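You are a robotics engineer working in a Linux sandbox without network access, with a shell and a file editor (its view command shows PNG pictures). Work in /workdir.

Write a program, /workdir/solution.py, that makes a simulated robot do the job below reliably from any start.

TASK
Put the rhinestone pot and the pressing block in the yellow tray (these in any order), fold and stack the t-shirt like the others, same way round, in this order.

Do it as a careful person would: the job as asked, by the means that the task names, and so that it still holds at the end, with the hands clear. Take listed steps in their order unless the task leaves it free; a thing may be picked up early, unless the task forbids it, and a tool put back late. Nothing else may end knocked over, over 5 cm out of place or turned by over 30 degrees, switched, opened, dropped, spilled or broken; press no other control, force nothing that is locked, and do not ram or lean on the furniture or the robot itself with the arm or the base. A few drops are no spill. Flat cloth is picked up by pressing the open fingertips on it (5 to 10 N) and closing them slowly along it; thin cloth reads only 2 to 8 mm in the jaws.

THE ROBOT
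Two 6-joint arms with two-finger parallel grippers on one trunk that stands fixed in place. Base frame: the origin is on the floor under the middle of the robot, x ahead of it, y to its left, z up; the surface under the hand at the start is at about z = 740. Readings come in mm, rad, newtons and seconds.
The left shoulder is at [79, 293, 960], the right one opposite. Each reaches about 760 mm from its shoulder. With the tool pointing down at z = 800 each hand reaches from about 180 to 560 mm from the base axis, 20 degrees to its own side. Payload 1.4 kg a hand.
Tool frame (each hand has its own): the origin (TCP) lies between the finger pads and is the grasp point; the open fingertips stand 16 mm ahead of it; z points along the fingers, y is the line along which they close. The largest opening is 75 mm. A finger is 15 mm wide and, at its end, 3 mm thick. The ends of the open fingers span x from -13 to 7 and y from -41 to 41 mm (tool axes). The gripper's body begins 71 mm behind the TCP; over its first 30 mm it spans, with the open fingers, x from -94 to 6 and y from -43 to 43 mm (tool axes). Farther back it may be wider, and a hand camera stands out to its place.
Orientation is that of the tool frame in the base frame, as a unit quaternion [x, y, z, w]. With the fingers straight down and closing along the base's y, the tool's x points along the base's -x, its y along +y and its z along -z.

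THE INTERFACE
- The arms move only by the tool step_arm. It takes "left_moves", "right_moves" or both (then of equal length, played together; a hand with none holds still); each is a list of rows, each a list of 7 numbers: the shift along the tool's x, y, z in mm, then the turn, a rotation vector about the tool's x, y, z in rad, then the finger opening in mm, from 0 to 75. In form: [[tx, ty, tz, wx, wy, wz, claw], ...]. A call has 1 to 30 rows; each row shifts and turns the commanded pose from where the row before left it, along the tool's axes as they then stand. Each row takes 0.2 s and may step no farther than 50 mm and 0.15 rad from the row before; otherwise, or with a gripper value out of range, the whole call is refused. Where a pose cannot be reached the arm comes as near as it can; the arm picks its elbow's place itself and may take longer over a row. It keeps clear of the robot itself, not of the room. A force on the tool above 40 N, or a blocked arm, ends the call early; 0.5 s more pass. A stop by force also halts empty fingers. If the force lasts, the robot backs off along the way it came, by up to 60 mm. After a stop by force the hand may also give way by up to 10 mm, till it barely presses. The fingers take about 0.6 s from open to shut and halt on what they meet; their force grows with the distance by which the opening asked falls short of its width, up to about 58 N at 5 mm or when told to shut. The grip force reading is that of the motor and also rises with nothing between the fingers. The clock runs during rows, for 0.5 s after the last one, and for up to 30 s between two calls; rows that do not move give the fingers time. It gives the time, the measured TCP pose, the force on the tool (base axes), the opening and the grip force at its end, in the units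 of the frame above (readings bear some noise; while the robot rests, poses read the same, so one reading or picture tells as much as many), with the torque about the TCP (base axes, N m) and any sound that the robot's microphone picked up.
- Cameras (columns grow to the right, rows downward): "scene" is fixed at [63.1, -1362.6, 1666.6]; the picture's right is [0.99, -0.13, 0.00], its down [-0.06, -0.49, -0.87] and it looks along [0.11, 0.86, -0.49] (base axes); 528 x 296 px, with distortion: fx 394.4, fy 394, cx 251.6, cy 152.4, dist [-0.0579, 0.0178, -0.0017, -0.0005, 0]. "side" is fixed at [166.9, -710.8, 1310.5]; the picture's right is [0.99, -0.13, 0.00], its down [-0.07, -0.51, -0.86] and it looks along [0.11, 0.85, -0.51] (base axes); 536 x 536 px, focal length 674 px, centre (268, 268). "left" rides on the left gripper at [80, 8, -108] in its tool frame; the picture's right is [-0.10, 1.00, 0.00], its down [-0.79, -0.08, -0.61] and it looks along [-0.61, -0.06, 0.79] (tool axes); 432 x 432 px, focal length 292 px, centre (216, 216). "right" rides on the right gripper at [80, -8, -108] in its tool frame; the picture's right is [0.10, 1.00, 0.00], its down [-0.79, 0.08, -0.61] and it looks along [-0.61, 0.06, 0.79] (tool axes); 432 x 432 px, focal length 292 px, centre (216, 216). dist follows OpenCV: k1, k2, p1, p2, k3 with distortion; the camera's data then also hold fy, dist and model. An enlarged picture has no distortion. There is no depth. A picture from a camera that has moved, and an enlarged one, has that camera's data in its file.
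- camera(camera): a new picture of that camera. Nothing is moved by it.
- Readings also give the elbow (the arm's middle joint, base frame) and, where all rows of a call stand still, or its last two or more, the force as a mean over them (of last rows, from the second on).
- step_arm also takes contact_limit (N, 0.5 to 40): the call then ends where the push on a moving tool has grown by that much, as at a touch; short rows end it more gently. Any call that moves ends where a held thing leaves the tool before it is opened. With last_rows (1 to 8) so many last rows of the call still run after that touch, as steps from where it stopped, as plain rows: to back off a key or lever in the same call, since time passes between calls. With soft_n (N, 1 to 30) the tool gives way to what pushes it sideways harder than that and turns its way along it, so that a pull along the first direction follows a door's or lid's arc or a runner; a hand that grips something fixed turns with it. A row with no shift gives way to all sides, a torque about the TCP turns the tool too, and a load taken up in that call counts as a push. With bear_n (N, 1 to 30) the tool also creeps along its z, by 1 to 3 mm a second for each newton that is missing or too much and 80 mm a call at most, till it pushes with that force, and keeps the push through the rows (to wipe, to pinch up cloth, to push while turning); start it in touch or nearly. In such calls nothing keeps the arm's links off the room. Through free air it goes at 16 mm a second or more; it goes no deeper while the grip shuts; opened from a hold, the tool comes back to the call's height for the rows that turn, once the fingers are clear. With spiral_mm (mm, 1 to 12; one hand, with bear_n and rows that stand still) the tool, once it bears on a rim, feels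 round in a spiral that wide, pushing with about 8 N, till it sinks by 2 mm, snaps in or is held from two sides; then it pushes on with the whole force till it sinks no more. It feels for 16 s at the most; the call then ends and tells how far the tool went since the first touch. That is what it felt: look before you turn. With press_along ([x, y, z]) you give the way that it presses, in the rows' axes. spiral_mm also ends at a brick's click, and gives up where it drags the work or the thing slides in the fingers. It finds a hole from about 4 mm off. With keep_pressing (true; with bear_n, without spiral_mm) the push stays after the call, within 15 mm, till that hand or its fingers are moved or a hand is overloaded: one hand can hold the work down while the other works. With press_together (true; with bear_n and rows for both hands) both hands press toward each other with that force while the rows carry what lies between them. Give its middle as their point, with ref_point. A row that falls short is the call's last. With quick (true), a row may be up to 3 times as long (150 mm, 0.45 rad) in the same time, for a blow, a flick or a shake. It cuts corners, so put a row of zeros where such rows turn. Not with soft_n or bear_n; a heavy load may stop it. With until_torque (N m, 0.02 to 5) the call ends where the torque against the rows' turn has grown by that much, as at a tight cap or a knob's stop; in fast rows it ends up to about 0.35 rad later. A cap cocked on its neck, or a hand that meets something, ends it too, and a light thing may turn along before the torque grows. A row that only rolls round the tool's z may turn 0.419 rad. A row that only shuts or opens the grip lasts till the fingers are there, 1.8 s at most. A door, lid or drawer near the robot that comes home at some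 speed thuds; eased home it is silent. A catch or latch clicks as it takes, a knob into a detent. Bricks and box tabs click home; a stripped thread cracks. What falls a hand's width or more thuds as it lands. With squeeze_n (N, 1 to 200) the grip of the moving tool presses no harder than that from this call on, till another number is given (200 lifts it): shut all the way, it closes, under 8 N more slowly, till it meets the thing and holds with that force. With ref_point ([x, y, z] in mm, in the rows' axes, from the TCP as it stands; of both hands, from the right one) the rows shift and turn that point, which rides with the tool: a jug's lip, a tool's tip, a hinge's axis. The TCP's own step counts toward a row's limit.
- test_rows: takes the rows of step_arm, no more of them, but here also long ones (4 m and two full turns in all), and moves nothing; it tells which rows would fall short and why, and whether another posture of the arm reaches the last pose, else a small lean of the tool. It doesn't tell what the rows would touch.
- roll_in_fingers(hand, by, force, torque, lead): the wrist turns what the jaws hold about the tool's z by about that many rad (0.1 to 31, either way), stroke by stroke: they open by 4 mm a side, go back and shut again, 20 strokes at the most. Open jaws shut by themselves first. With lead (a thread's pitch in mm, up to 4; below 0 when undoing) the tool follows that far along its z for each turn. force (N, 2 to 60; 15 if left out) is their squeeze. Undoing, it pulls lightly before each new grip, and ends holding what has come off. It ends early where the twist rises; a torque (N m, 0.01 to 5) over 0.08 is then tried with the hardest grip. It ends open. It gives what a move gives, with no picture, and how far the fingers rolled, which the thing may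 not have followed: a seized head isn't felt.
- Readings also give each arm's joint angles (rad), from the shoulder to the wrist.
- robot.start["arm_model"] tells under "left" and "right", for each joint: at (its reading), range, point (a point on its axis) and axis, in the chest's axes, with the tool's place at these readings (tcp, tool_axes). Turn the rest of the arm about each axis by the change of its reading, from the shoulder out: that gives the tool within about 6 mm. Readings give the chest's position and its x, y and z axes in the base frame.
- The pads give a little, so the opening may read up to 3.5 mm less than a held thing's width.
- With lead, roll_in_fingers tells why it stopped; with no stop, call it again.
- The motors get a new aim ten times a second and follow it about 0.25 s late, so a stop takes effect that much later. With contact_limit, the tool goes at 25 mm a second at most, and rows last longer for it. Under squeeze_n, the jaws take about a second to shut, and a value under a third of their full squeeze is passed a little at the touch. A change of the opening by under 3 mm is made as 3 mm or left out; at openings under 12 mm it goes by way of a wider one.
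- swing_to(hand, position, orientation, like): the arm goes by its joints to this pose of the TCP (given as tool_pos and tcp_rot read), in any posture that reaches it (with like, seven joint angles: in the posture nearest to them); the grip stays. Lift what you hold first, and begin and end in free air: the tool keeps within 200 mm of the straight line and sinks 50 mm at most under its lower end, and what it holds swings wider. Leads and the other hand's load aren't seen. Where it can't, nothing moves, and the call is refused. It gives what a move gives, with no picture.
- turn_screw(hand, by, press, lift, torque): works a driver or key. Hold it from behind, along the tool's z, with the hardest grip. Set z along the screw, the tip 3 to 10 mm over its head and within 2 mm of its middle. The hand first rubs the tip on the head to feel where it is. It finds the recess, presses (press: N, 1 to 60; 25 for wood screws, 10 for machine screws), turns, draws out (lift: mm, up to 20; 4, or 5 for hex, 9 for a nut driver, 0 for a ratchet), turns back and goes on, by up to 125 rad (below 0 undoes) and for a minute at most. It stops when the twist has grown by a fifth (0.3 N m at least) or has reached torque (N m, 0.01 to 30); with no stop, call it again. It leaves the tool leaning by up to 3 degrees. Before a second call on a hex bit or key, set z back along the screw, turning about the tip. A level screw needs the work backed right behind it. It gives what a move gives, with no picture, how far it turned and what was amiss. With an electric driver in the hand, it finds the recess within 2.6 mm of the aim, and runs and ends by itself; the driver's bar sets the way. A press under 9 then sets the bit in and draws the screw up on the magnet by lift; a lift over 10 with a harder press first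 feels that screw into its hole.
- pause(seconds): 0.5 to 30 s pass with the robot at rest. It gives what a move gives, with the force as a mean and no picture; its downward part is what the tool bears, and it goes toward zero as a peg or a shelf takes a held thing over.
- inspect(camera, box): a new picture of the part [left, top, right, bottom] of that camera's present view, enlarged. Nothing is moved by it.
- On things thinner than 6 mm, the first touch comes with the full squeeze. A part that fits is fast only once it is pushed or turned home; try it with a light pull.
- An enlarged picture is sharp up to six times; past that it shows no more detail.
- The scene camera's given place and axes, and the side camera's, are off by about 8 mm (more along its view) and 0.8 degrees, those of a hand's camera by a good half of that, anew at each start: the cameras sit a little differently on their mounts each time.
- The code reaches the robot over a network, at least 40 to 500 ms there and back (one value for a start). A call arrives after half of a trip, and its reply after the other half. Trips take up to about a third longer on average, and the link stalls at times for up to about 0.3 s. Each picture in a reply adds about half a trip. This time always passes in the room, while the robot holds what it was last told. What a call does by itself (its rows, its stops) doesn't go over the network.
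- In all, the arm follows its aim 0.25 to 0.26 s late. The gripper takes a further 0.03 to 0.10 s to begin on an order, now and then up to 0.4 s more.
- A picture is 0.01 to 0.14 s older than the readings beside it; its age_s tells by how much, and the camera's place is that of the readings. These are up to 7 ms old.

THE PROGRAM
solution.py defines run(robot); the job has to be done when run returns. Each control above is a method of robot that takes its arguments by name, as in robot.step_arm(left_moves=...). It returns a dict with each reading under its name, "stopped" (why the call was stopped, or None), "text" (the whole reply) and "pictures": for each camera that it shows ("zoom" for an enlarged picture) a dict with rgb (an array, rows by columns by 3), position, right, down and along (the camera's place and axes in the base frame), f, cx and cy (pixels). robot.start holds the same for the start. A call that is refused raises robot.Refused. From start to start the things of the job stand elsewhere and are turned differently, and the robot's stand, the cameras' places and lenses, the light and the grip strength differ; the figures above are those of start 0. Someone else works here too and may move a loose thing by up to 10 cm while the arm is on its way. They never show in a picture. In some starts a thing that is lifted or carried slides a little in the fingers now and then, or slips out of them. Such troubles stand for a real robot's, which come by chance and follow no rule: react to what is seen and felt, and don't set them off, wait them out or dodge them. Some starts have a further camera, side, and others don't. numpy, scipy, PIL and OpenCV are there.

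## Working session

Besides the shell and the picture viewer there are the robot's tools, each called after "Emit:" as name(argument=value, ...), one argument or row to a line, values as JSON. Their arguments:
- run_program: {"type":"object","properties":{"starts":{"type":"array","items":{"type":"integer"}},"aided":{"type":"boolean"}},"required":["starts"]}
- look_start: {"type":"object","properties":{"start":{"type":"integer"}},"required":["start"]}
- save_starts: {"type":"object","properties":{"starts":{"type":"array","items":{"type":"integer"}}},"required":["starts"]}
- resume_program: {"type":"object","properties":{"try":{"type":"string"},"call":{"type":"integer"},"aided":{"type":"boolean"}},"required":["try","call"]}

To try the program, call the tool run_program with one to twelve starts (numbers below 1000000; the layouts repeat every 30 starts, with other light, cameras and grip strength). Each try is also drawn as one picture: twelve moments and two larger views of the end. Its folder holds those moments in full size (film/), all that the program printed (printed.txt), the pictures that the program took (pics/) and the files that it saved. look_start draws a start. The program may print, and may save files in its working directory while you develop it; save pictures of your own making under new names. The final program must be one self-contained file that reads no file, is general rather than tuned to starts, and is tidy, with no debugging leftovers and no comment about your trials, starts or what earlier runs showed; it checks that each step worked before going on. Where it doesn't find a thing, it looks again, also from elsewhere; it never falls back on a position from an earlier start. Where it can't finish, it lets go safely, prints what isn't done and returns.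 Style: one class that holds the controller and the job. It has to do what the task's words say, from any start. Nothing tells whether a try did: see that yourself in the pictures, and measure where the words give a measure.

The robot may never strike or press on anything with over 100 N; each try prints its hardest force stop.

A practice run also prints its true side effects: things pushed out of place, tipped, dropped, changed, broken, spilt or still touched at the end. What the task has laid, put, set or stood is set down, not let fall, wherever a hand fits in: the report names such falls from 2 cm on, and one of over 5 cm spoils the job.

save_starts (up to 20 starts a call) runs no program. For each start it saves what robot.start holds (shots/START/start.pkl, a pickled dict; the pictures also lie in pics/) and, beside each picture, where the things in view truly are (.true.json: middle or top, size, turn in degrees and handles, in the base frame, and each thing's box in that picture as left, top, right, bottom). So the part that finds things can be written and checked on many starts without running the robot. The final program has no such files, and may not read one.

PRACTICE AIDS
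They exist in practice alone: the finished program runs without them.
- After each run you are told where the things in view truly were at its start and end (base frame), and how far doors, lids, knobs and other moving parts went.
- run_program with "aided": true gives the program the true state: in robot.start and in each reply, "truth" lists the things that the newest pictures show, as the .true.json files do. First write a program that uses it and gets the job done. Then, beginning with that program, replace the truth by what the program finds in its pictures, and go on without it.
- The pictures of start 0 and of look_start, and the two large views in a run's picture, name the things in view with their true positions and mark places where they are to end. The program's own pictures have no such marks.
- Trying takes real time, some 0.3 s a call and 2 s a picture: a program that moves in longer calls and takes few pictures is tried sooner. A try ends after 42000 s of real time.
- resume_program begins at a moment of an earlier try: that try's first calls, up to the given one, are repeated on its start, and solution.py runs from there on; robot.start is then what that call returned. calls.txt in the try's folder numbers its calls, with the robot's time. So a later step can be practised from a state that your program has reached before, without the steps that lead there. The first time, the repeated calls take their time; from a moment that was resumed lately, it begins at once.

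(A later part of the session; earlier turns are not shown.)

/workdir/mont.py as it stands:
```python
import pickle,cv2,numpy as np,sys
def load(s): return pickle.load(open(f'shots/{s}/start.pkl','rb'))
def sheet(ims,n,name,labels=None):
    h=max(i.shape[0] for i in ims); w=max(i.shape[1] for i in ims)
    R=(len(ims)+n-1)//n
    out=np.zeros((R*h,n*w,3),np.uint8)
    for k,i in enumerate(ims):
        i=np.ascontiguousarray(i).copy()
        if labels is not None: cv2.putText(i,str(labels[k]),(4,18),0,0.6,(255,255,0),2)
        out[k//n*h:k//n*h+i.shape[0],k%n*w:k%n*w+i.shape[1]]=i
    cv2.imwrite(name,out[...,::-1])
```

```bash
cd /workdir && sed -n 420,820p job.py
```

```text
                    rgb=cv2.GaussianBlur(picture["rgb"].astype(np.float32), (0, 0), 0.8),
                    centre=np.array([picture["cx"], picture["cy"]]) - 0.5,
                    mount=axes.T @ (picture["position"] - p),
                    mount_axes=axes.T @ np.array([picture[k] for k in ("right", "down", "along")]).T)
        return self.locate(view, self.error[hand])

    def mounted(self, view, error):
        return dict(view, position=view["mount"] + view["mount_axes"] @ error[6:9],
                    axes=view["mount_axes"] @ rot(error[9:]))

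    def locate(self, view, error):
        p, axes = self.forward(view["hand"], view["q"] + error[:6])[:2]
        view = self.mounted(view, error)
        return dict(view, position=p + axes @ view["position"], axes=axes @ view["axes"])

    def find_fingers(self, views):
        """The pixels that the open gripper hides in every view, and its two fingertips."""
        score = np.max([np.maximum(v["rgb"].max(-1) / (0.62 * np.percentile(v["rgb"][..., 1], 90)),
                                   tealness(v["rgb"]) / 0.1) for v in views], 0)
        mask = cv2.morphologyEx((score < 1).astype(np.uint8), cv2.MORPH_OPEN, np.ones((2, 2)))
        mask[:150] = 0
        labels = cv2.connectedComponents(mask)[1]
        tips = []
        for left, right in ((90, 216), (216, 340)):
            count = np.bincount(labels[260:300, left:right].ravel())
            count[0] = 0
            ys, xs = np.nonzero(labels[:300, left:right] == count.argmax())
            tips.append((xs[ys < ys.min() + 4].mean() + left, ys.min()))
        return cv2.dilate(mask, np.ones((7, 7))) > 0, np.array(tips)

    def cloth_edges(self, view):
        """Pixels where cloth ends against the table, and pixels just outside them."""
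        rgb = view["rgb"]
        mask = cv2.morphologyEx((tealness(rgb) > 0.09).astype(np.uint8), cv2.MORPH_OPEN, np.ones((3, 3)))
        found = [np.zeros((0, 4))]
        for contour in cv2.findContours(mask, cv2.RETR_EXTERNAL, cv2.CHAIN_APPROX_NONE)[0]:
            if len(contour) > 60:
                c = contour[:, 0].astype(float)
                along = np.roll(c, -3, 0) - np.roll(c, 3, 0)
                out = along[:, ::-1] * [-1, 1] / (np.linalg.norm(along, axis=1)[:, None] + 1e-9)
                probe = np.round(c + 5 * out).astype(int)
                inside = (probe >= 0).all(1) & (probe < mask.shape[::-1]).all(1)
                c, out, (x, y) = c[inside], out[inside], probe[inside].T
                free = ~self.hidden[view["hand"]][y, x] & (rgb[y, x, 0] > 0.7 * np.median(rgb[..., 1][mask > 0]))
                found.append(np.c_[c + 0.6 * out, c + 2 * out][free])
        return np.split(np.vstack(found), 2, axis=1)

    def paint(self, view, colour):
        """+1 for the pixels of that colour, -1 for the others, 0 for those that can't tell."""
        rgb, seen = view["rgb"], ~self.hidden[view["hand"]]
        teal = tealness(rgb) > 0.1
        bare = rgb[seen & ~teal]
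        r, g, b = np.moveaxis(rgb / np.median(bare[bare[:, 1] >= np.percentile(bare[:, 1], 30)], 0), -1, 0)
        warm, ruddy = r - b > 0.25 * r + 0.02, r - g > 0.38 * (r - b)
        if colour == "dark":
            shade = r / (cv2.morphologyEx(r, cv2.MORPH_CLOSE, np.ones((25, 25))) + 0.01)
            vote = np.where(teal, -1, np.clip((0.68 - shade) / 0.15, -1, 1))
        elif colour == "yellow":
            vote = np.where(warm, 1.0 - ruddy, np.where((r < 0.4) & ~teal, 0, -1))
        else:
            vote = np.where(teal if colour == "teal" else warm & ruddy, 1, -1)
        return (vote * seen).astype(np.float32)

    def match(self, views, name, near=None, radius=0.0):
        """The pose at which the thing's outline best fits the views, and how well (1 at best)."""
        colour, polygons, heights, angles = LOOKS[name]
        cell = 5.0 if colour == "teal" else 2.0
        xs, ys = np.arange(100, 900, cell), np.arange(-850, 700, cell)
        grid = np.stack([*np.meshgrid(xs, ys, indexing="ij"), np.full((len(xs), len(ys)), TABLE)], -1)
        total, count = np.zeros((2, len(xs), len(ys)), np.float32)
        for view in views:
            paint = self.paint(view, colour)
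            vote = np.min([cv2.remap(paint, np.nan_to_num(project(view, grid + z * UP), nan=-9).astype(np.float32),
                                     None, cv2.INTER_LINEAR) for z in heights], 0)
            total, count = total + vote, count + np.abs(vote)
        seen = total / np.maximum(count, 1)
        middle = (polygons[0].min(0) + polygons[0].max(0)) / 2
        half = int(np.linalg.norm(polygons[0] - middle, axis=1).max() / cell) + 8
        best = (-np.inf, None)
        for angle in rad(angles):
            shape = np.zeros((2 * half + 1,) * 2, np.uint8)
            corners = [placed(polygon - middle, np.array([0, 0, angle])) / cell + half for polygon in polygons]
            cv2.fillPoly(shape, [np.round(c[:, ::-1] * 16).astype(np.int32) for c in corners], 1, shift=4)
            around = cv2.dilate(shape, np.ones((9, 9))) - shape
            kernel = (shape / shape.sum() - around / around.sum()) / 2
            score = cv2.filter2D(seen, -1, kernel.astype(np.float32), borderType=cv2.BORDER_CONSTANT)
            if near is not None:
                score[np.linalg.norm(grid[..., :2] - near[:2], axis=-1) > radius] = -1
            at = np.unravel_index(score.argmax(), score.shape)
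            if score[at] > best[0]:
                best = score[at], np.r_[placed(-middle, np.r_[grid[at][:2], angle]), angle]
        self.note("match", name, best[1][:2].round(), np.degrees(best[1][2]).round(), round(float(best[0]), 2))  # dev
        return best[1], float(best[0])

    def rim(self, views, low, high):
        """Points and outward normals of the cloth's outline; its edges reach from height low to high."""
        found = [np.zeros((0, 4))]
        for view in views:
            edge, outside = self.cloth_edges(view)
            out = (ground(view, outside, low) - ground(view, edge, low))[:, :2]
            near, far = ground(view, edge, low)[:, :2], ground(view, edge, high)[:, :2]
            averted = ((near - view["position"][:2]) * out).sum(1, keepdims=True) > 0
            found.append(np.c_[np.where(averted, far, near), out / np.linalg.norm(out, axis=1)[:, None]])
        return np.vstack(found)

    def calibrate(self, views, tips, shirt):
        """Fit joint offsets, camera mounts and the shirt's pose to its outline in all views."""
        points, normals = outline_points(SHIRT)
        tree = cKDTree(np.c_[points, 30 * normals])
        edges = [[e[::max(1, len(e) // 90)] for e in self.cloth_edges(v)] for v in views]
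        spread = np.r_[rad([0.7, 0.8, 1.2, 2.5, 2.0, 3.0]), 3, 3, 8, rad([0.5, 0.5, 0.5])]
        spread = np.r_[spread, spread, 60, 60, 0.15]

        def unpack(x):
            x = x * spread
            errors = dict(left=x[:12], right=x[12:24])
            return errors, shirt + x[24:], [self.locate(v, errors[v["hand"]]) for v in views]

        def pair(x, gate):
            _, pose, located = unpack(x)
            pairs = []
            for view, (edge, outside) in zip(located, edges):
                a, b = (local(ground(view, e, TABLE + 3), pose) for e in (edge, outside))
                distance, index = tree.query(np.c_[a, 30 * (b - a) / np.linalg.norm(b - a, axis=1)[:, None]])
                pairs.append((edge[distance < gate], index[distance < gate]))
            return pairs

        def misfit(x, pairs):
            errors, pose, located = unpack(x)
            gaps = []
            for view, (edge, index) in zip(located, pairs):
                seen = ground(view, edge, TABLE + 3)
                gap = ((local(seen, pose) - points[index]) * normals[index]).sum(1)
                gaps.append(gap * view["f"] / np.linalg.norm(seen - view["position"], axis=1))
            return np.concatenate(gaps), errors

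        def residual(x, pairs, scale):
            gaps, errors = misfit(x, pairs)
            parts = [x, np.sign(gaps) * np.sqrt(np.log1p((gaps / scale) ** 2)) * 0.6]
            for hand in tips:
                view = self.mounted(next(v for v in views if v["hand"] == hand), errors[hand])
                parts.append((project(view, FINGERTIPS) - tips[hand]).ravel() / 1.2)
            return np.concatenate(parts)

        x = np.zeros(27)
        for gate, scale in ((70, 15), (50, 10), (35, 6), (25, 3), (18, 2), (15, 1.5)):
            pairs = pair(x, gate)
            x = least_squares(residual, x, args=(pairs, scale), max_nfev=5).x
        self.error, pose, _ = unpack(x)
        return pose, float(np.median(np.abs(misfit(x, pairs)[0])))

    def survey(self):
        """Find the flat shirt, and learn from it where the hands and their cameras truly are."""
        views = [self.view(hand, self.robot.start["pictures"][hand]) for hand in HANDS]
        for x, y in ((300, -50), (360, -130), (360, 30)):
            self.travel({"left": ([x, y + 250, 985], tool(rad(-25)), 75), "right": ([x, y - 250, 985], tool(rad(15)), 75)})
            views += [self.look(hand) for hand in HANDS]
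            for hand in HANDS:
                self.hidden[hand] = self.find_fingers([v for v in views if v["hand"] == hand])[0]
            shirt, score = self.match(views, "shirt")
            if score < 0.3:
                continue
            tips = {}
            for hand, side in SIDE.items():
                for u, v, yaw, z in ((250, 170, 15, 1130), (150, 120, -75, 1050), (330, 60, -35, 1100), (290, 190, -20, 980)):
                    views += self.peek(hand, placed([u, side * v], shirt), rad(yaw * side), z)
                self.hidden[hand], tips[hand] = self.find_fingers([v for v in views if v["hand"] == hand])
            self.shirt, misfit = self.calibrate(views, tips, shirt)
            self.note("shirt", self.shirt.round(3), "misfit", round(misfit, 2))  # dev
            if misfit < 2:
                return
        raise RuntimeError("the t-shirt was not found")

    def seek(self, name, hand, spots, radius=260.0):
        """Look at one spot after the other till the thing is found, then at the thing itself."""
        for spot in spots:
            pose, score = self.match(self.peek(hand, spot), name, spot, radius)
            if score > 0.28 and (score < 0.6 or norm(pose[:2] - spot[:2]) > 70):
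                pose, score = self.match(self.peek(hand, pose, height=1020), name, pose, 110)
            if score > 0.5:
                self.seen[name] = pose
                return pose
        raise RuntimeError(f"the {name} was not found")

    def find(self, name):
        """The tray or one of the loose things."""
        spots = [placed(spot, self.shirt) for spot in ((180, 330), (100, 470), (100, 200), (330, 430), (320, 150))]
        return self.seek(name, "left", [self.seen.get(name, spots[0]), *spots])

    def find_pile(self, spots, radius):
        pose = self.seek("pile", "right", spots, radius)
        return align(self.rim([self.look("right")], TABLE + 8, TABLE + 32), FOLDED, pose)

    # ---- the tray

    def in_tray(self, name):
        corners = oblong(*2 * LOOSE[name][0]) if name == "block" else LID
        return (np.abs(local(placed(corners, self.seen[name]), self.seen["tray"])) < TRAY - 2).all()

    def slot(self, name, height):
        return np.r_[placed([LOOSE[name][1], 0], self.seen["tray"]), TABLE + height]

    def strain(self, place, axes):
        """By how many mm and degrees the left hand falls short of a pose."""
        q, fault = self.arrange({"left": (place, axes)}, self.home(["left"]), turning=200)
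        return fault + np.degrees(norm(rotvec(self.fingertips("left", q["left"])[1].T @ axes)))

    def plan_grip(self, name, opening):
        """Tool axes to take the thing with, clear of its neighbours, and axes to set it down with."""
        thing, tray = self.seen[name], self.seen["tray"]
        place = np.r_[thing[:2], TABLE + 8]
        near = [(pose, LOOSE[other][0], TABLE + 37) for other, pose in self.seen.items() if other in LOOSE and other != name]
        near += [(np.r_[placed([0, side * (TRAY[1] - 3)], tray), tray[2]], (TRAY[0], 3), TABLE + 24) for side in (1, -1)]
        near += [(np.r_[placed([side * (TRAY[0] - 3), 0], tray), tray[2]], (3, TRAY[1]), TABLE + 24) for side in (1, -1)]
        fingers = np.array([(x, side * (opening / 2 + 4), z) for side in (1, -1)
                            for x, z in ((10, 0), (-10, 0), (-27, -18), (-44, -36))])
        takes = thing[2] + rad([0, 180]) if name == "block" else rad(np.arange(-120, 121, 30))
        puts = tray[2] + rad([0, 180] if name == "block" else [0, 25, -25, 180])
        options = []
        for tilt in rad([10, 20, 0, 30, -10, -20]):
            cost, put = min((self.strain(self.slot(name, 12), tool(yaw, tilt)) + 0.1 * k, yaw) for k, yaw in enumerate(puts))
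            for yaw in takes:
                axes = tool(yaw, tilt)
                room = min(block_gap(block, place + fingers @ axes.T)[0].min() for block in near)
                options.append((cost + self.strain(place, axes) + max(0, 14 - room) + abs(tilt - 0.2) + abs(wrap(yaw - put)) / 3,
                                axes, tool(put, tilt)))
        self.note("grip cost", round(min(o[0] for o in options), 1))  # dev
        return min(options, key=lambda option: option[0])[1:]

    def carries(self, name):
        return abs(self.now["left_width"] - 2 * LOOSE[name][0][1]) < 8

    def settle(self, place, **options):
        """Bring the left fingertips to a place, and make up for what they stay off it."""
        done = self.line({"left": (place, None, None)}, step=12, rest=2, **options)
        off = place - self.pose("left")[0]
        return done and (norm(off) < 4 or self.shift(["left"], np.clip(off, -8, 8) * 0.7, rest=2))

    def let_go(self, opening):
        self.jaws(["left"], opening, rest=1)
        self.shift(["left"], 45 * UP, step=15)
        self.shift(["left"], 60 * UP)

    def move_to_tray(self, name):
        """One attempt; whatever goes wrong, the hand ends open above the table."""
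        opening = 2 * LOOSE[name][0][1] + 28
        for _ in range(4):
            before = self.seen[name]
            take, put = self.plan_grip(name, opening)
            self.travel({"left": (np.r_[before[:2], TABLE + 100], take, 75.0)})
            pose, score = self.match([self.look("left")], name, before, 130)
            if score < 0.45:
                return
            self.seen[name] = pose
            if norm(pose[:2] - before[:2]) < 20 and (name == "pot" or abs(wrap(pose[2] - before[2], np.pi)) < 0.2):
                break
        else:
            return
        if name == "block":
            take = rot(wrap(pose[2] - before[2], np.pi) * UP) @ take
        place = np.r_[pose[:2], TABLE + 9]
        self.line({"left": (place + 45 * UP, take, opening)}, step=20, rest=2)
        pose, score = self.match([self.look("left")], name, pose, 130)
        if score > 0.35 and norm(pose[:2] - place[:2]) > 14:
            return self.shift(["left"], 60 * UP)
        if not self.settle(place) or self.pose("left")[0][2] > place[2] + 9:
            return self.let_go(opening)
        self.jaws(["left"], 0.0, rest=2, squeeze_n=16)
        self.shot("take", place, 150)  # dev
        height = self.pose("left")[0][2] - TABLE
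        if not self.carries(name) or not self.shift(["left"], 44 * UP, step=15, rest=1):
            return self.let_go(opening)
        tray = self.seen["tray"]
        for _ in range(3):
            if not self.line({"left": (self.slot(name, height + 44), put, None)}, step=20, rest=2) or not self.carries(name):
                return self.let_go(opening)
            view = [self.look("left")]
            pose, score = self.match(view, "tray", tray, 140)
            if score < max(0.25, self.match(view, "tray", self.seen["tray"], 12)[1] + 0.15):
                break
            self.seen["tray"] = pose
            put = rot(wrap(pose[2] - tray[2], np.pi) * UP) @ put
            tray = pose
        self.settle(self.slot(name, height + 30))
        self.line({"left": (self.slot(name, height + 2), None, None)}, step=8, rest=2)
        if self.pose("left")[0][2] > TABLE + height + 16:
            self.shift(["left"], 45 * UP, step=15)
            self.line({"left": (place + 44 * UP, take, None)}, step=20)
            self.settle(place)
        self.shot("put", self.slot(name, 0), 150)  # dev
        self.let_go(opening - 10)

    def fill_tray(self):
        for _ in range(9):
            for name in ("tray", *LOOSE):
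                self.find(name)
            left = [name for name in LOOSE if not self.in_tray(name)]
            if not left:
                return
            self.move_to_tray(left[0])
        raise RuntimeError(f"the {left[0]} would not go in the tray")

    def tray_edge(self):
        return placed(oblong(*2 * TRAY), self.seen["tray"])[:, 1].min()

    # ---- the shirt

    def holds(self, hand):
        return self.now[hand + "_width"] > 0.9

    def pinch(self, grips, opening):
        """Pinch cloth by its edge. grips gives each hand's (place for the inner finger, outward
        direction, tool axes); returns where the inner fingers came down."""
        caught, hands = {}, list(grips)
        for deeper in (0, 12, 24):
            spots = {hand: grips[hand][0] + grips[hand][1] * (opening / 2 - deeper) for hand in hands}
            q = self.arrange({hand: (np.r_[spots[hand], TABLE + 3], grips[hand][2]) for hand in hands},
                             self.home(hands), level=300)[0]
            axes = {hand: self.fingertips(hand, q[hand])[1] for hand in hands}

            def at(height):
                return {hand: (np.r_[spots[hand], TABLE + height + 10 * abs(axes[hand][2, 0])], axes[hand], opening)
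                        for hand in hands}

            if deeper:
                self.line(at(35), step=15)
            else:
                self.travel(at(65), rest=0)
            push = 5 + deeper / 8
            self.line(at(12), step=20, rest=1)
            self.line(at(2), rows=3, rest=2, push=(0, push))
            caught.update({hand: self.pose(hand)[0][:2] - grips[hand][1] * opening / 2 for hand in hands})
            self.jaws(hands, 0.0, rows=3, push=(push, push), squeeze_n=200)
            self.shift(hands, 14 * UP, rows=2, rest=1)
            hands = [hand for hand in hands if not self.holds(hand)]
            if not hands:
                return caught
            self.note("MISSED", hands)  # dev
            self.jaws(hands, opening)
            self.shift(hands, 25 * UP)
        raise RuntimeError("the cloth could not be pinched")

    def scan(self):
        """Views of the shirt from hem to collar."""
        views = self.peek("left", placed([130, 0], self.shirt)) + self.peek("right", placed([350, 0], self.shirt))
        self.mosaic(views, placed([220, 0], self.shirt))  # dev
        return views

    def turn_over(self, side, spots, crease, drag=0.0):
        """Pinch the shirt's edge at spots (along, across) and lay it over the crease, drawing the
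        shirt toward that side by drag on the way."""
        own = HANDS[side < 0]
        out = heading(self.shirt[2] + side * np.pi / 2)
        self.park(*HANDS)
        caught = self.pinch({hand: (placed([u, side * v], self.shirt), out[:2], tool(self.shirt[2], rad(25 * (u > 200))))
                             for hand, (u, v) in spots.items()}, 40.0)
        hands = sorted(spots, key=lambda hand: spots[hand][0])
        start = {hand: self.goal(hand)[1] for hand in hands}
        held = {hand: local(caught[hand], self.shirt) * [1, side] for hand in hands}
        self.note("held", {h: p.round() for h, p in held.items()})  # dev
        self.shirt[:2] += np.mean([self.pose(hand)[0][:2] - caught[hand] for hand in hands], 0)

        def point(hand, across, height, along=0.0):
            return np.r_[placed([held[hand][0] + along, side * across], self.shirt), TABLE + 4 + height]

        def arc(hand, angle):
            line = np.interp(held[hand][0], [0, 430], crease)
            radius = held[hand][1] - line
            return point(hand, line + radius * np.cos(angle), 0.8 * radius * np.sin(angle) + 9 * angle / np.pi,
                         -self.V["slant"] * (held[hand][0] > 200) * angle / np.pi)

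        first = rad(30)
        if drag > 10:
            self.line({hand: (point(hand, 0.64 * v, 0.6 * v), start[hand], None) for hand, (_, v) in held.items()})
            self.shirt[:2] += drag * out[:2]
            self.line({hand: (point(hand, 0.784 * v, 0.6 * v), start[hand], None) for hand, (_, v) in held.items()},
                      step=20, rest=1)
            first = rad(80)
        self.line({hand: (arc(hand, first), start[hand], None) for hand in hands}, rows=2)
        end = {hand: rot(heading(self.shirt[2]) * side * rad(self.V["own"] if hand == own else 30)) @ start[hand] for hand in hands}
        self.follow({hand: [(arc(hand, first + (np.pi - first) * t), blend(start[hand], end[hand], min(1, 1.3 * t)), 0.0, 0.0)
                            for t in np.r_[np.linspace(0.1, 1, 10), 1]] for hand in hands})
        self.jaws(hands, 30.0)
        if self.V["sweep"]:
            self.shift(hands, 9 * UP - 12 * out, step=10)
            self.shift(hands, -28 * out, step=10)
        self.shift(hands, 45 * UP, back=45, step=25)
        self.park(*hands)

    def fold_side(self, side, crease, drag=0.0):
        """Fold one side in; returns how far from the middle the fold lies at the hem and the shoulder."""
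        own = HANDS[side < 0]
        spots = {own: (325, 222), OTHER[own]: (max(35, 262 - self.shirt[0]), 135)}
        for _ in range(3):
            self.turn_over(side, spots, crease, drag)
            edge = self.rim(self.scan(), TABLE + 4, TABLE + 9)
            if side > 0:
                self.shirt = align(edge, SHIRT, self.shirt, 70)
            points = local(edge, self.shirt) * [1, side]
            points = points[(np.abs(points - [220, 0]) < [240, 275]).all(1)]
            spots, drag = {}, 0.0
```

```bash
cd /workdir && sed -n '820,$p' job.py; cat dev.py t.py
```

```text
            spots, drag = {}, 0.0
            for hand, part in ((own, points[:, 0] > 235), (OTHER[own], points[:, 0] < 120)):
                if part.sum() > 30 and np.percentile(points[part, 1], 95) > crease.max() + 42:
                    u, v = points[part][points[part, 1] >= np.percentile(points[part, 1], 90)].mean(0)
                    spots[hand] = np.clip(u, max(35, 262 - self.shirt[0]), 340), v - 28
            if not spots:
                return side * border(edge, self.shirt, 1, side, side * crease.mean(), (0, 430)), edge
            self.note("REFOLD", spots)  # dev
        raise RuntimeError("a side of the t-shirt would not stay folded")

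    def fold_sides(self):
        self.shirt = align(self.rim(self.scan(), TABLE + 3, TABLE + 3), SHIRT, self.shirt)
        left = self.fold_side(1, CREASE, min(-22, self.tray_edge() - 125) - self.shirt[1])[0]
        self.note("left", left.round(), self.shirt.round(2))  # dev
        edge = self.fold_side(-1, CREASE - np.clip(left - CREASE, -12, 12) / 2)[1]
        self.shirt, length, sides = fit_folded(edge, self.shirt, 440)
        self.note("strip", self.shirt.round(2), round(length), sides.round().tolist())  # dev
        if length < 380 or np.abs(sides).max() > 125:
            raise RuntimeError("the t-shirt's sides are not folded straight")

    def carry(self, pose, along, half, z, lean=(30, 30), pitch=0.0, **options):
        """Move both hands, half a span to each side of a point of the line pose."""
        nod = rot(-heading(pose[2] + np.pi / 2) * rad(pitch))
        done = self.line({hand: (np.r_[placed([along, side * half], pose), z], nod @ tool(pose[2] - side * np.pi / 2, rad(tilt)), None)
                          for (hand, side), tilt in zip(SIDE.items(), lean)}, **options)
        if not (done and all(self.holds(hand) for hand in HANDS)):
            raise RuntimeError("the cloth slipped out of the fingers")

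    def pinch_edge(self, pose, half, bite, opening):
        """Pinch both corners of the edge whose middle is at pose; the cloth lies ahead of it."""
        self.park(*HANDS)
        facing = wrap(pose[2], np.pi)
        sign = round(np.cos(pose[2] - facing))
        caught = self.pinch({hand: (placed([bite, sign * side * half], pose), -heading(pose[2])[:2],
                                    tool(facing - side * np.pi / 2, rad(30))) for hand, side in SIDE.items()}, opening)
        tips = np.array([self.pose(hand)[0] for hand in HANDS])
        return local(np.mean(list(caught.values()), 0), pose)[0], norm(tips[0] - tips[1]) / 2, tips.mean(0)[:2]

    def halve(self):
        """Lay the hem over the collar, with the shirt drawn nearer on the way."""
        bite, half, _ = self.pinch_edge(self.shirt, 68, 33, 40.0)
        self.carry(self.shirt, bite + 10, half, TABLE + 74)
        self.shirt[:2] += heading(self.shirt[2])[:2] * (150 - self.shirt[0])
        self.carry(self.shirt, bite + 80, half, TABLE + 174, step=20, rest=1)
        self.carry(self.shirt, 250, half, TABLE + 169)
        self.carry(self.shirt, 340, half, TABLE + 109)
        self.carry(self.shirt, 428 - bite, half, TABLE + 26, step=25, rest=1)
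        self.jaws(HANDS, 30.0)
        self.shift(HANDS, 30 * UP + 15 * heading(self.shirt[2]), back=40, step=25)
        self.park(*HANDS)
        return np.r_[placed([225, 0], self.shirt), self.shirt[2]]

    def find_packet(self, pose, base=TABLE):
        """The halved shirt whose fold's middle is about at pose: that pose, its length and its sides."""
        for hand in ("right", "left"):
            views = self.peek(hand, placed([110, 0], pose))
            self.mosaic(views, placed([110, 0], pose), base + 10, 200)  # dev
            with suppress(RuntimeError):
                found = fit_folded(self.rim(views, base + 4, base + 14), pose, 220)
                self.note("packet", found[0][:2].round(), np.degrees(found[0][2]).round(), round(found[1]), found[2].round().tolist())  # dev
                if abs(found[1] - 220) < 45:
                    return found
        raise RuntimeError("the t-shirt is not folded in half")

    def spin(self, packet, angle):
        """Turn the packet on the table under the open fingers, and leave it next to the tray."""
        start = placed([105, 0], packet)
        turn = wrap(angle - packet[2] + np.pi / 2) - np.pi / 2
        turn = turn - 2 * np.pi * (turn > np.pi / 2)
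        turn += np.sign(turn) * rad(12)
        end = np.array([435.0, min(35, self.tray_edge() - 118)])
        wide = np.array([440.0, min(0, self.tray_edge() - 155)]) if abs(turn) > 1 else end
        yaw = rad(32) - turn / 2
        self.park("left")
        self.travel({"right": (np.r_[start, TABLE + 85], tool(yaw), 75.0)}, rest=0)
        self.line({"right": (np.r_[start, TABLE + 25], None, None)}, step=20, rest=1)
        self.line({"right": (np.r_[start, TABLE + 8], None, None)}, rows=4, rest=1, push=(0, 4))
        shares = np.linspace(0, 1, 30)[1:]
        way = np.array([np.interp(shares, [0, 0.2, 0.8, 1], axis) for axis in np.array([start, wide, wide, end]).T]).T
        self.follow({"right": [(np.r_[p, TABLE + 8], tool(yaw + turn * t), 75.0, 4.0) for p, t in zip(way, shares)]})
        self.shift(["right"], 70 * UP, step=15)
        return np.r_[end - 105 * heading(angle)[:2], angle]

    def shove(self, pile, goal, side):
        """Slide the pile to its left (side 1) or right along an arc, with the fingertips on the table."""
        chord = goal[:2] - pile[:2]
        turn = np.clip(2 * wrap(bearing(chord) - side * np.pi / 2 - pile[2]), -norm(chord) / 330, norm(chord) / 330)
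        angles = pile[2] + turn * np.linspace(0, 1, int(norm(chord) / 13) + 2)
        way = np.cumsum([heading(angle + side * np.pi / 2)[:2] for angle in (angles[1:] + angles[:-1]) / 2], 0)
        way = np.vstack([[0, 0], way * norm(chord) / norm(way[-1])]) + pile[:2]
        offset = side * 120 ** 2 * turn / norm(chord)

        def at(k, gap, height):
            return (np.r_[placed([offset, -side * (103 + gap)], np.r_[way[k], angles[k]]), TABLE + height],
                    tool(angles[k] - side * np.pi / 2, rad(-5 if side > 0 else -22)), 75.0)

        self.note("shove", np.degrees(turn).round(), round(offset))  # dev
        self.park("left")
        self.travel({"right": at(0, 32, 130)}, rest=0)
        self.line({"right": at(0, 32, 14)}, step=20, level=300)
        self.line({"right": at(0, 22, 2)}, rows=3, rest=1, push=(0, 2), level=300)
        self.line({"right": at(0, 0, 2)}, step=10, push=(2, 2), level=300)
        self.follow({"right": [(*at(k, 0, 2), 2.0) for k in [*range(1, len(way)), -1]]}, level=300)
        self.shot("pushed", goal, 220)  # dev
        self.line({"right": at(-1, 32, 12)}, step=12, level=300)
        self.line({"right": at(-1, 38, 140)}, level=300)
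        return np.r_[way[-1], angles[-1]]

    def fetch_pile(self, pile, y):
        """Slide the pile to that y, ending square to the robot and within both hands' reach."""
        for _ in range(3):
            if y - pile[1] < 25:
                return pile
            angles = rad(np.arange(-20, 21.0))
            xs = pile[0] - (y - pile[1]) * np.tan((pile[2] + angles) / 2)
            cost = ((xs - 420) / 65) ** 4 + ((angles - 0.03) / 0.15) ** 2 + ((angles - pile[2]) * 380 / (y - pile[1])) ** 4
            pile = self.find_pile([self.shove(pile, np.array([xs[cost.argmin()], y]), 1)], 110)
        raise RuntimeError("the pile would not slide")

    def stack(self, packet, length, sides, pile):
        """Hang the packet from its fold and lay it on the pile from the far edge on, collar up."""
        _, half, middle = self.pinch_edge(packet, np.abs(sides[:, 0]).mean() - 22, 42, 50.0)
        self.shot("grip", packet, 260)  # dev
        here, half, far = np.r_[middle, packet[2] + np.pi], half + 2, (50, 15)
        top = PILE_TOP + length + 15
        self.carry(here, -30, half, TABLE + 100)
        self.carry(here, -90, half, TABLE + 190)
        self.carry(here, -110, half, top + 25)
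        self.carry(pile, 128, half, top + 25, far, rest=1)
        self.shot("over", pile, 260)  # dev
        self.carry(pile, 116, half, top - 20, far, step=20)
        self.carry(pile, 4, half, PILE_TOP + 130, far, self.V["pitch"] / 2, step=20)
        self.carry(pile, -68, half, PILE_TOP + 55, (40, 22), self.V["pitch"], step=20)
        self.carry(pile, -self.V["end"], half, PILE_TOP + 20, (36, 26), self.V["pitch"], step=15, rest=1)
        self.shot("laid", pile, 260)  # dev
        self.jaws(HANDS, 30.0)
        self.shift(HANDS, 10 * UP - 25 * heading(pile[2]), back=45, step=20)
        self.shift(HANDS, 60 * UP)
        self.park(*HANDS)

    def return_pile(self, pile, home):
        """Slide the pile back to where it stood."""
        for _ in range(3):
            if local(home, pile)[1] > -22:
                break
            pile = self.find_pile([self.shove(pile, home, -1)], 130)
        if norm(pile[:2] - home[:2]) > 45 or abs(pile[2] - home[2]) > rad(25):
            raise RuntimeError("the pile is not back in its place")
        return pile

    def fold_and_stack(self):
        spots = [placed(spot, self.shirt) for spot in ((200, -390), (200, -550), (380, -450))]
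        self.mark("stowed", spots=spots)  # dev
        self.fold_sides()
        self.mark("strip", spots=spots)  # dev
        packet = self.find_packet(self.halve())[0]
        self.mark("halved", packet=packet, spots=spots)  # dev
        home = self.find_pile(spots, 170)
        for _ in range(3):
            packet, length, sides = self.find_packet(self.spin(packet, np.pi))
            if abs(wrap(packet[2] - np.pi)) < rad(18):
                break
        else:
            raise RuntimeError("the t-shirt would not turn round")
        pile = self.fetch_pile(home, placed([110, 0], packet)[1] - 240)
        try:
            packet, length, sides = self.find_packet(packet)
            self.mark("ready", packet=packet, length=length, sides=sides, pile=pile, place=home)  # dev
            self.stack(packet, length, sides, pile)
            fold = self.find_packet(np.r_[placed([-112, 0], pile), pile[2]], PILE_TOP)[0]
            self.note("fold on pile", local(fold, pile).round())  # dev
        finally:
            self.release()
            pile = self.return_pile(pile, home)
        self.find_packet(np.r_[placed([-112, 0], pile), pile[2]], PILE_TOP)  # dev

    # ---- the job

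    def release(self):
        """Lower whatever is still held, let it go and move the hands out of the way."""
        shut = [hand for hand in HANDS if self.width[hand] < 1]
        if shut:
            drop = max(0.0, min(self.pose(hand)[0][2] for hand in shut) - PILE_TOP - 25)
            self.shift(shut, -drop * UP, step=20)
            self.jaws(shut, 60.0)
        self.park(*sorted(HANDS, key=lambda hand: self.goal(hand)[0][0]))

    def work(self):
        steps = [(self.survey, "finding the t-shirt"), (self.fill_tray, "putting the pot and the block in the tray"),
                 (self.fold_and_stack, "folding and stacking the t-shirt")]
        try:
            while steps:
                steps[0][0]()
                steps.pop(0)
        except (RuntimeError, self.robot.Refused) as trouble:
            print(f"Not done: {'; '.join(text for _, text in steps)} ({trouble}).")
        with suppress(RuntimeError, self.robot.Refused):
            self.release()


def run(robot):
    Job(robot).work()


import time,pickle,os,re,inspect,traceback
START=int(re.search(r'start(\d+)',os.getcwd()).group(1)) if 'start' in os.getcwd() else 0
def ypr(R):
    z=R[:,2]; return np.degrees([np.arctan2(-R[0,1],R[1,1]),np.arctan2(z[0],-z[2]),np.arctan2(z[1],-z[2])]).round().astype(int)
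class Dev(Job):
    shots=True
    def setup(s,robot):
        s.t0=time.time(); s.f=open('log.txt','w'); s.n=0; s.truth=robot.start.get('truth',[]); s.robot=robot; s.count=0
    def __init__(s,robot):
        s.setup(robot); s.cams=robot.start['pictures']; super().__init__(robot)
    def note(s,*a):
        if a[0]=='TROUBLE': a=('TROUBLE',[l for l in a[1].split('\n') if not l.startswith(('left_','right_','chest','clock','left joints','right joints'))])
        print('  ',*a,file=s.f,flush=True)
    def caller(s):
        return ([f.function for f in inspect.stack(0)[2:9] if f.function not in('follow','line','travel','send','run','<module>','shift','jaws','scan','<dictcomp>')]+[''])[0]
    def send(s,tracks,**k):
        goal={h:s.fingertips(h,t[-1][0]) for h,t in tracks.items()}
        ok=super().send(tracks,**k)
        for h in tracks:
            p,R=s.pose(h); F=np.array(s.now.get(h+'_mean force',s.now[h+'_ft_force']))
            print(f"[{time.time()-s.t0:.0f}s c{s.now['clock']}] {s.caller()} {h[0]} p{p.round(0)} err{(p-goal[h][0]).round(0)} ypr{ypr(R)} F{F.round(1)} w{s.now[h+'_width']} g{s.now[h+'_finger_force']}".replace('. ',' ').replace('.]',']'),file=s.f,flush=True)
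        return ok
    def look(s,hand):
        r=s.robot.camera(camera=hand); s.truth=r.get('truth',s.truth); s.n+=1
        v=s.view(hand,r['pictures'][hand])
        pickle.dump(dict(v,rgb=r['pictures'][hand]['rgb'],truth=s.truth,hidden=s.hidden.get(hand)),open(f'v{s.n:02d}_{hand}.pkl','wb'))
        return v
    def mark(s,tag,**k):
        s.note('MARK',tag,'clock',s.now['clock'])
        pickle.dump(dict({n:v for n,v in s.__dict__.items() if n in ('model','error','hidden','shirt','seen','blocks','joints','aim','drag','width','cams')},**k),open(f'{tag}.pkl','wb'))
    def logtruth(s):
        for t in s.truth:
            if t['name']=='teal t-shirt': s.note('TRUTH',t['centre'],'neck',t.get('neck'),'top',t['top_z'],'open',t['lies_open'])
        P=[(t['centre'][:2],t['yaw']+90) for t in s.truth if t['name'].startswith('folded')]
        if P: s.note('TRUTH pile',P)
    def shot(s,tag,at,r=330):
        if not s.shots: return
        c='side' if 'side' in s.cams else 'scene'; pic=s.cams[c]
        q=(np.r_[at[:2],780]-pic['position'])@np.array([pic['right'],pic['down'],pic['along']]).T
        u=np.array([pic['cx'],pic['cy']])+pic['f']*q[:2]/q[2]; k=pic['f']*r/q[2]; H,W=pic['rgb'].shape[:2]
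        try: rep=s.robot.inspect(camera=c,box=[int(max(0,u[0]-k)),int(max(0,u[1]-k)),int(min(W,u[0]+k)),int(min(H,u[1]+k))])
        except Exception as e: return
        s.n+=1; cv2.imwrite(f's{s.n:02d}_{tag}.png',rep['pictures']['zoom']['rgb'][...,::-1])
    def mosaic(s,views,spot,z=748,r=280):
        if not views: return
        X,Y=np.meshgrid(spot[0]+np.arange(r,-r,-1.),spot[1]+np.arange(r,-r,-1.),indexing='ij'); tot=0;cnt=1e-9
        for v in views:
            px=np.nan_to_num(project(v,np.stack([X,Y,X*0+z],-1)),nan=-9).astype(np.float32)
            w=cv2.distanceTransform(np.pad(~s.hidden[v['hand']],1).astype(np.uint8),cv2.DIST_L2,3)[1:-1,1:-1]**4
            w=cv2.remap(w,px,None,cv2.INTER_LINEAR)[...,None]; tot=tot+w*cv2.remap(v['rgb'],px,None,cv2.INTER_CUBIC); cnt=cnt+w
        im=(tot/cnt).clip(0,255).astype(np.uint8)
        for k in range(-250,251,50):
            for j in range(-250,251,50): cv2.circle(im,(r+k,r+j),1,(255,0,0),-1)
        s.n+=1; s.count+=1; cv2.imwrite(f"t{s.n:02d}_{'scan' if r>250 else 'pack' if z<770 else 'top'}.png",im[...,::-1]); s.logtruth()
def resumed(robot,folder,tag):
    d=Dev.__new__(Dev); d.setup(robot)
    d.__dict__.update(pickle.load(open(f'/workdir/runs/{folder}/{tag}.pkl','rb')))
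    d.now=robot.pause(seconds=0.5)
    for h in HANDS: d.width[h]=min(75.,d.now[h+'_width']); d.anchor(h)
    return d
def pop():
    import fcntl
    with open('/workdir/queue.txt','r+') as f:
        fcntl.flock(f,fcntl.LOCK_EX); L=f.read().strip().split('\n'); f.seek(0); f.truncate(); f.write('\n'.join(L[1:])+'\n')
    return eval('dict('+L[0]+')')
def run(robot):
    k=[0,1,2,3,5,6,7,10,13,16,19,20].index(START)
    Dev.V=dict(slant=8,own=(20,20,0)[k%3],sweep=(1,0,1)[k%3],pitch=(30,15)[k//3%2],end=90)
    d=Dev(robot); d.note(Dev.V)
    try: d.work()
    except Exception: d.note(traceback.format_exc()); print('CRASH')
```

```bash
cd /workdir && cat st.py dry.py c4.py; ls runs | tail -20; ls runs/017_start7 | head -100
```

```text
import sys,glob,cv2,numpy as np
from mont import sheet
# usage: st.py RUN SIZE NCOLS 'scan:-1,pack:0,top:0' [starts]
run=int(sys.argv[1]); S=int(sys.argv[2]); n=int(sys.argv[3]); starts=sys.argv[5:]
ds=[d for d in sorted(glob.glob(f'runs/{run:03d}_*'),key=lambda d:int(d.split('start')[1].split('_')[0])) if not starts or d.split('start')[1].split('_')[0] in starts]
ims=[];names=[]
for d in ds:
    for p in sys.argv[4].split(','):
        tag,k=p.split(':'); fs=sorted(glob.glob(f'{d}/[st]*_{tag}.png'),key=lambda f:int(f.split('/')[-1][1:].split('_')[0]))
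        try: f=fs[int(k)]; im=cv2.imread(f)[...,::-1]
        except IndexError: im=np.zeros((S,S,3),np.uint8)
        if tag in('pack','top') and im.shape[0]==400: im=im[40:-40,40:-40]
        if tag=='scan' and im.shape[0]==560: im=im[30:-30,30:-30]
        k=S/max(im.shape[:2]); im=cv2.resize(im,None,fx=k,fy=k,interpolation=cv2.INTER_AREA if k<1 else cv2.INTER_CUBIC)[:S,:S]
        im=(255*(im/max(1,np.percentile(im,97))).clip(0,1)**0.85).astype(np.uint8)
        ims.append(cv2.copyMakeBorder(im,0,S-im.shape[0],0,S-im.shape[1],cv2.BORDER_CONSTANT)); names.append(d.split('start')[1]+' '+tag)
sheet(ims,n,'v.png',names)
import sys,pickle,json,glob,numpy as np,time
from job import *
from mont import load
np.set_printoptions(suppress=True,linewidth=200)
PILES=pickle.load(open('piles.pkl','rb'))
def ypr(R):
    z=R[:,2]; return np.degrees([np.arctan2(-R[0,1],R[1,1]),np.arctan2(z[0],-z[2]),np.arctan2(z[1],-z[2])]).round().astype(int)
class Rob:
    Refused=KeyError
    def __init__(s,n): s.start=load(n)
def edges(poly,pose):
    p,n=outline_points(poly); return np.c_[placed(p,pose),placed(n,pose*[0,0,1])]
class D(Job):
    V=dict(slant=8,own=20,sweep=1,pitch=30,end=90); verbose=False
    def __init__(s,n):
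        super().__init__(Rob(n)); T={}
        for f in glob.glob(f'shots/{n}/pics/*.true.json'):
            for t in json.load(open(f))['things']:
                if 'centre' in t: T[t['name']]=t
        c=T['teal t-shirt']['centre']; s.true=dict(shirt=np.array([c[0]-231,c[1],0.]))
        for k,name,d in (('tray','yellow tray',(275,338)),('pot','rhinestone pot',(100,400)),('block','pressing block',(100,260))):
            t=T.get(name); s.true[k]=np.r_[t['centre'][:2],wrap(rad(t['yaw']+90*(k=='tray')),np.pi)] if t else np.r_[s.true['shirt'][:2]+d,0]
        p=PILES.get(n,(460,-500,0)); s.true['pile']=np.r_[p[:2],rad(p[2])]; s.poly=SHIRT; s.cur=None; s.n=n
    def who(s):
        import inspect
        return [f.function for f in inspect.stack(0)[2:8] if f.function not in('follow','line','travel','send','shift','jaws','note','carry')][0]
    def note(s,*a):
        if s.verbose or a[0].startswith('FAULT') or (a[0]=='grip cost' and a[1]>3): print(s.n,s.who(),*a)
    def shot(s,*a): pass
    def mosaic(s,*a): pass
    def mark(s,*a,**k): pass
    def survey(s): s.shirt=s.true['shirt'].copy()
    def look(s,h): return h
    def match(s,v,name,near=None,radius=0): return s.true[name].copy(),0.9*bool(v)
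    def carries(s,n): return True
    def holds(s,h): return True
    def move_to_tray(s,name):
        super().move_to_tray(name); s.true[name]=np.r_[s.slot(name,0)[:2],s.true['tray'][2]]
    def rim(s,v,lo,hi):
        if hi==TABLE+32: return edges(FOLDED,s.true['pile'])
        if lo>PILE_TOP: return edges(FOLDED,s.true['pile'])
        if s.cur is not None: return edges(mirrored([(0,90),(212,90)]),s.cur)
        return edges(s.poly,s.shirt)
    def turn_over(s,side,*a):
        super().turn_over(side,*a); s.poly=np.c_[s.poly[:,0],np.clip(s.poly[:,1],-90 if side<0 else -999,90)]
        if side<0: s.poly=mirrored([(0,90),(440,90)])
    def halve(s): s.cur=super().halve(); return s.cur
    def spin(s,*a): s.cur=super().spin(*a); return s.cur
    def shove(s,*a):
        s.true['pile']=super().shove(*a); print(s.n,'pile',a[0][:2].round(),np.degrees(a[0][2]).round(),'->',s.true['pile'][:2].round(),np.degrees(s.true['pile'][2]).round()) if s.verbose or a[2]>0 else 0
        return s.true['pile']
    def send(s,tracks,**k):
        for h,t in tracks.items():
            jump=np.abs(np.diff([s.joints[h]]+[x[0] for x in t],axis=0)).max()
            if jump>0.35: print(s.n,s.who(),'JUMP',h,round(jump,2))
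            s.joints[h]=t[-1][0]; s.width[h]=t[-1][1]
            q=np.zeros(7); q[JOINTS]=t[-1][0]; s.now=dict(s.now); s.now[h+'_joint angles']=q
            if s.verbose: print('  ',s.who(),h,s.pose(h)[0].round(),ypr(s.pose(h)[1]))
        return True
if __name__=='__main__':
    D.verbose='-v' in sys.argv
    for n in [int(a) for a in sys.argv[1:] if a!='-v']: D(n).work()
import glob,pickle,sys,numpy as np
np.set_printoptions(suppress=True)
run=int(sys.argv[1])
for d in sorted(glob.glob(f'runs/{run:03d}_*'),key=lambda d:int(d.split('start')[1])):
    fs=sorted(glob.glob(d+'/t*_scan.png'))[1:] or glob.glob(d+'/t*_one.png')+glob.glob(d+'/t*_two.png'); out=d.split('start')[1]
    t0=[t for f in sorted(glob.glob(d+'/v*.pkl'))[:2] for t in pickle.load(open(f,'rb'))['truth'] if t['name']=='teal t-shirt'][0]
    for f in fs:
        i=int(f.split('/t')[1].split('_')[0]); t=[t for t in pickle.load(open(glob.glob(f'{d}/v{i-1:02d}*')[0],'rb'))['truth'] if t['name']=='teal t-shirt'][0]
        c=np.array(t['own_corners']); n=np.array(t['neck'])
        out+=f" | dx neck {n[0]-t0['neck'][0]:.0f} hem {c[0,0]-t0['own_corners'][0][0]:.0f},{c[1,0]-t0['own_corners'][0][0]:.0f} y neck {n[1]:.0f} hem {c[0,1]-n[1]:.0f},{c[1,1]-n[1]:.0f} slv {c[2,1]-n[1]:.0f},{c[3,1]-n[1]:.0f}"
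    print(out)
011_start4
011_start6
011_start7
012_start13
013_start13
014_start13
015_start13
016_start13
017_start0
017_start1
017_start10
017_start13
017_start16
017_start19
017_start2
017_start20
017_start3
017_start5
017_start6
017_start7
calls.txt
film
film.png
halved.pkl
log.txt
pics
printed.txt
ready.pkl
s19_take.png
s21_put.png
s29_take.png
s31_put.png
s52_pushed.png
s57_grip.png
s58_over.png
s59_laid.png
s62_pushed.png
solution.py
stowed.pkl
strip.pkl
t39_scan.png
t42_scan.png
t45_scan.png
t47_pack.png
t51_pack.png
t56_pack.png
t61_top.png
v01_left.pkl
v02_right.pkl
v03_left.pkl
v04_left.pkl
v05_left.pkl
v06_left.pkl
v07_right.pkl
v08_right.pkl
v09_right.pkl
v10_right.pkl
v11_left.pkl
v12_left.pkl
v13_left.pkl
v14_left.pkl
v15_left.pkl
v16_left.pkl
v17_left.pkl
v18_left.pkl
v20_left.pkl
v22_left.pkl
v23_left.pkl
v24_left.pkl
v25_left.pkl
v26_left.pkl
v27_left.pkl
v28_left.pkl
v30_left.pkl
v32_left.pkl
v33_left.pkl
v34_left.pkl
v35_left.pkl
v36_left.pkl
v37_left.pkl
v38_right.pkl
v40_left.pkl
v41_right.pkl
v43_left.pkl
v44_right.pkl
v46_right.pkl
v48_right.pkl
v49_right.pkl
v50_right.pkl
v53_right.pkl
v54_right.pkl
v55_right.pkl
v60_right.pkl
v63_right.pkl
v64_right.pkl
```

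```bash
cd /workdir && python st.py 017 300 6 'scan:-1,pack:0,top:0' 0,1,2,3,5,6,7,10,13,16,19,20 2>&1 | tail -3; python c4.py 017
```

```text
  File "/workdir/mont.py", line 4, in sheet
    h=max(i.shape[0] for i in ims); w=max(i.shape[1] for i in ims)
ValueError: max() iterable argument is empty
0 | dx neck -12 hem -5,2 y neck -6 hem -173,-8 slv -37,-254 | dx neck -22 hem -3,-3 y neck -25 hem 7,26 slv -25,61
1 | dx neck -23 hem -28,-7 y neck -19 hem -146,37 slv -38,-249 | dx neck -35 hem -35,-15 y neck -41 hem -6,48 slv -22,56
2 | dx neck -22 hem -5,-7 y neck -4 hem -187,-11 slv -29,-255 | dx neck -26 hem -21,-10 y neck -11 hem -8,38 slv -13,77
3 | dx neck -12 hem -6,1 y neck 2 hem -178,51 slv 82,-255 | dx neck -12 hem -6,3 y neck 1 hem -177,48 slv 27,-253 | dx neck -25 hem -10,-1 y neck -15 hem -33,62 slv 33,70
5 | dx neck -22 hem -27,-8 y neck -21 hem -137,35 slv -57,-248 | dx neck -32 hem -31,-18 y neck -53 hem 12,58 slv -48,79
6 | dx neck -16 hem 4,-2 y neck 1 hem -184,-26 slv -53,-253 | dx neck -21 hem -10,-2 y neck -18 hem -13,20 slv -31,54
7 | dx neck -25 hem -10,-12 y neck -11 hem -171,-8 slv -63,-249 | dx neck -27 hem -11,-12 y neck -3 hem -30,0 slv -68,17
10 | dx neck -14 hem -10,-3 y neck -5 hem -167,20 slv -57,-253 | dx neck -23 hem -2,-10 y neck -30 hem -21,40 slv -36,65
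13 | dx neck -17 hem -7,-2 y neck -12 hem -171,-10 slv -59,-253 | dx neck -25 hem -18,-13 y neck -39 hem -7,43 slv -45,75
16 | dx neck -12 hem -4,3 y neck -9 hem -165,-14 slv -67,-250 | dx neck -20 hem -12,0 y neck -33 hem 12,43 slv -55,61
19 | dx neck -15 hem -15,-2 y neck -12 hem -161,21 slv -52,-251 | dx neck -23 hem -4,-4 y neck -34 hem -8,37 slv -38,47
20 | dx neck -12 hem 4,-1 y neck 1 hem -192,-19 slv -41,-256 | dx neck -30 hem -8,-7 y neck -46 hem 61,91 slv -15,19
```

```bash
cd /workdir && python st.py 017 260 6 'scan:-1,pack:0,top:0' 2>&1 | tail -3
```

```text
(no output)
```

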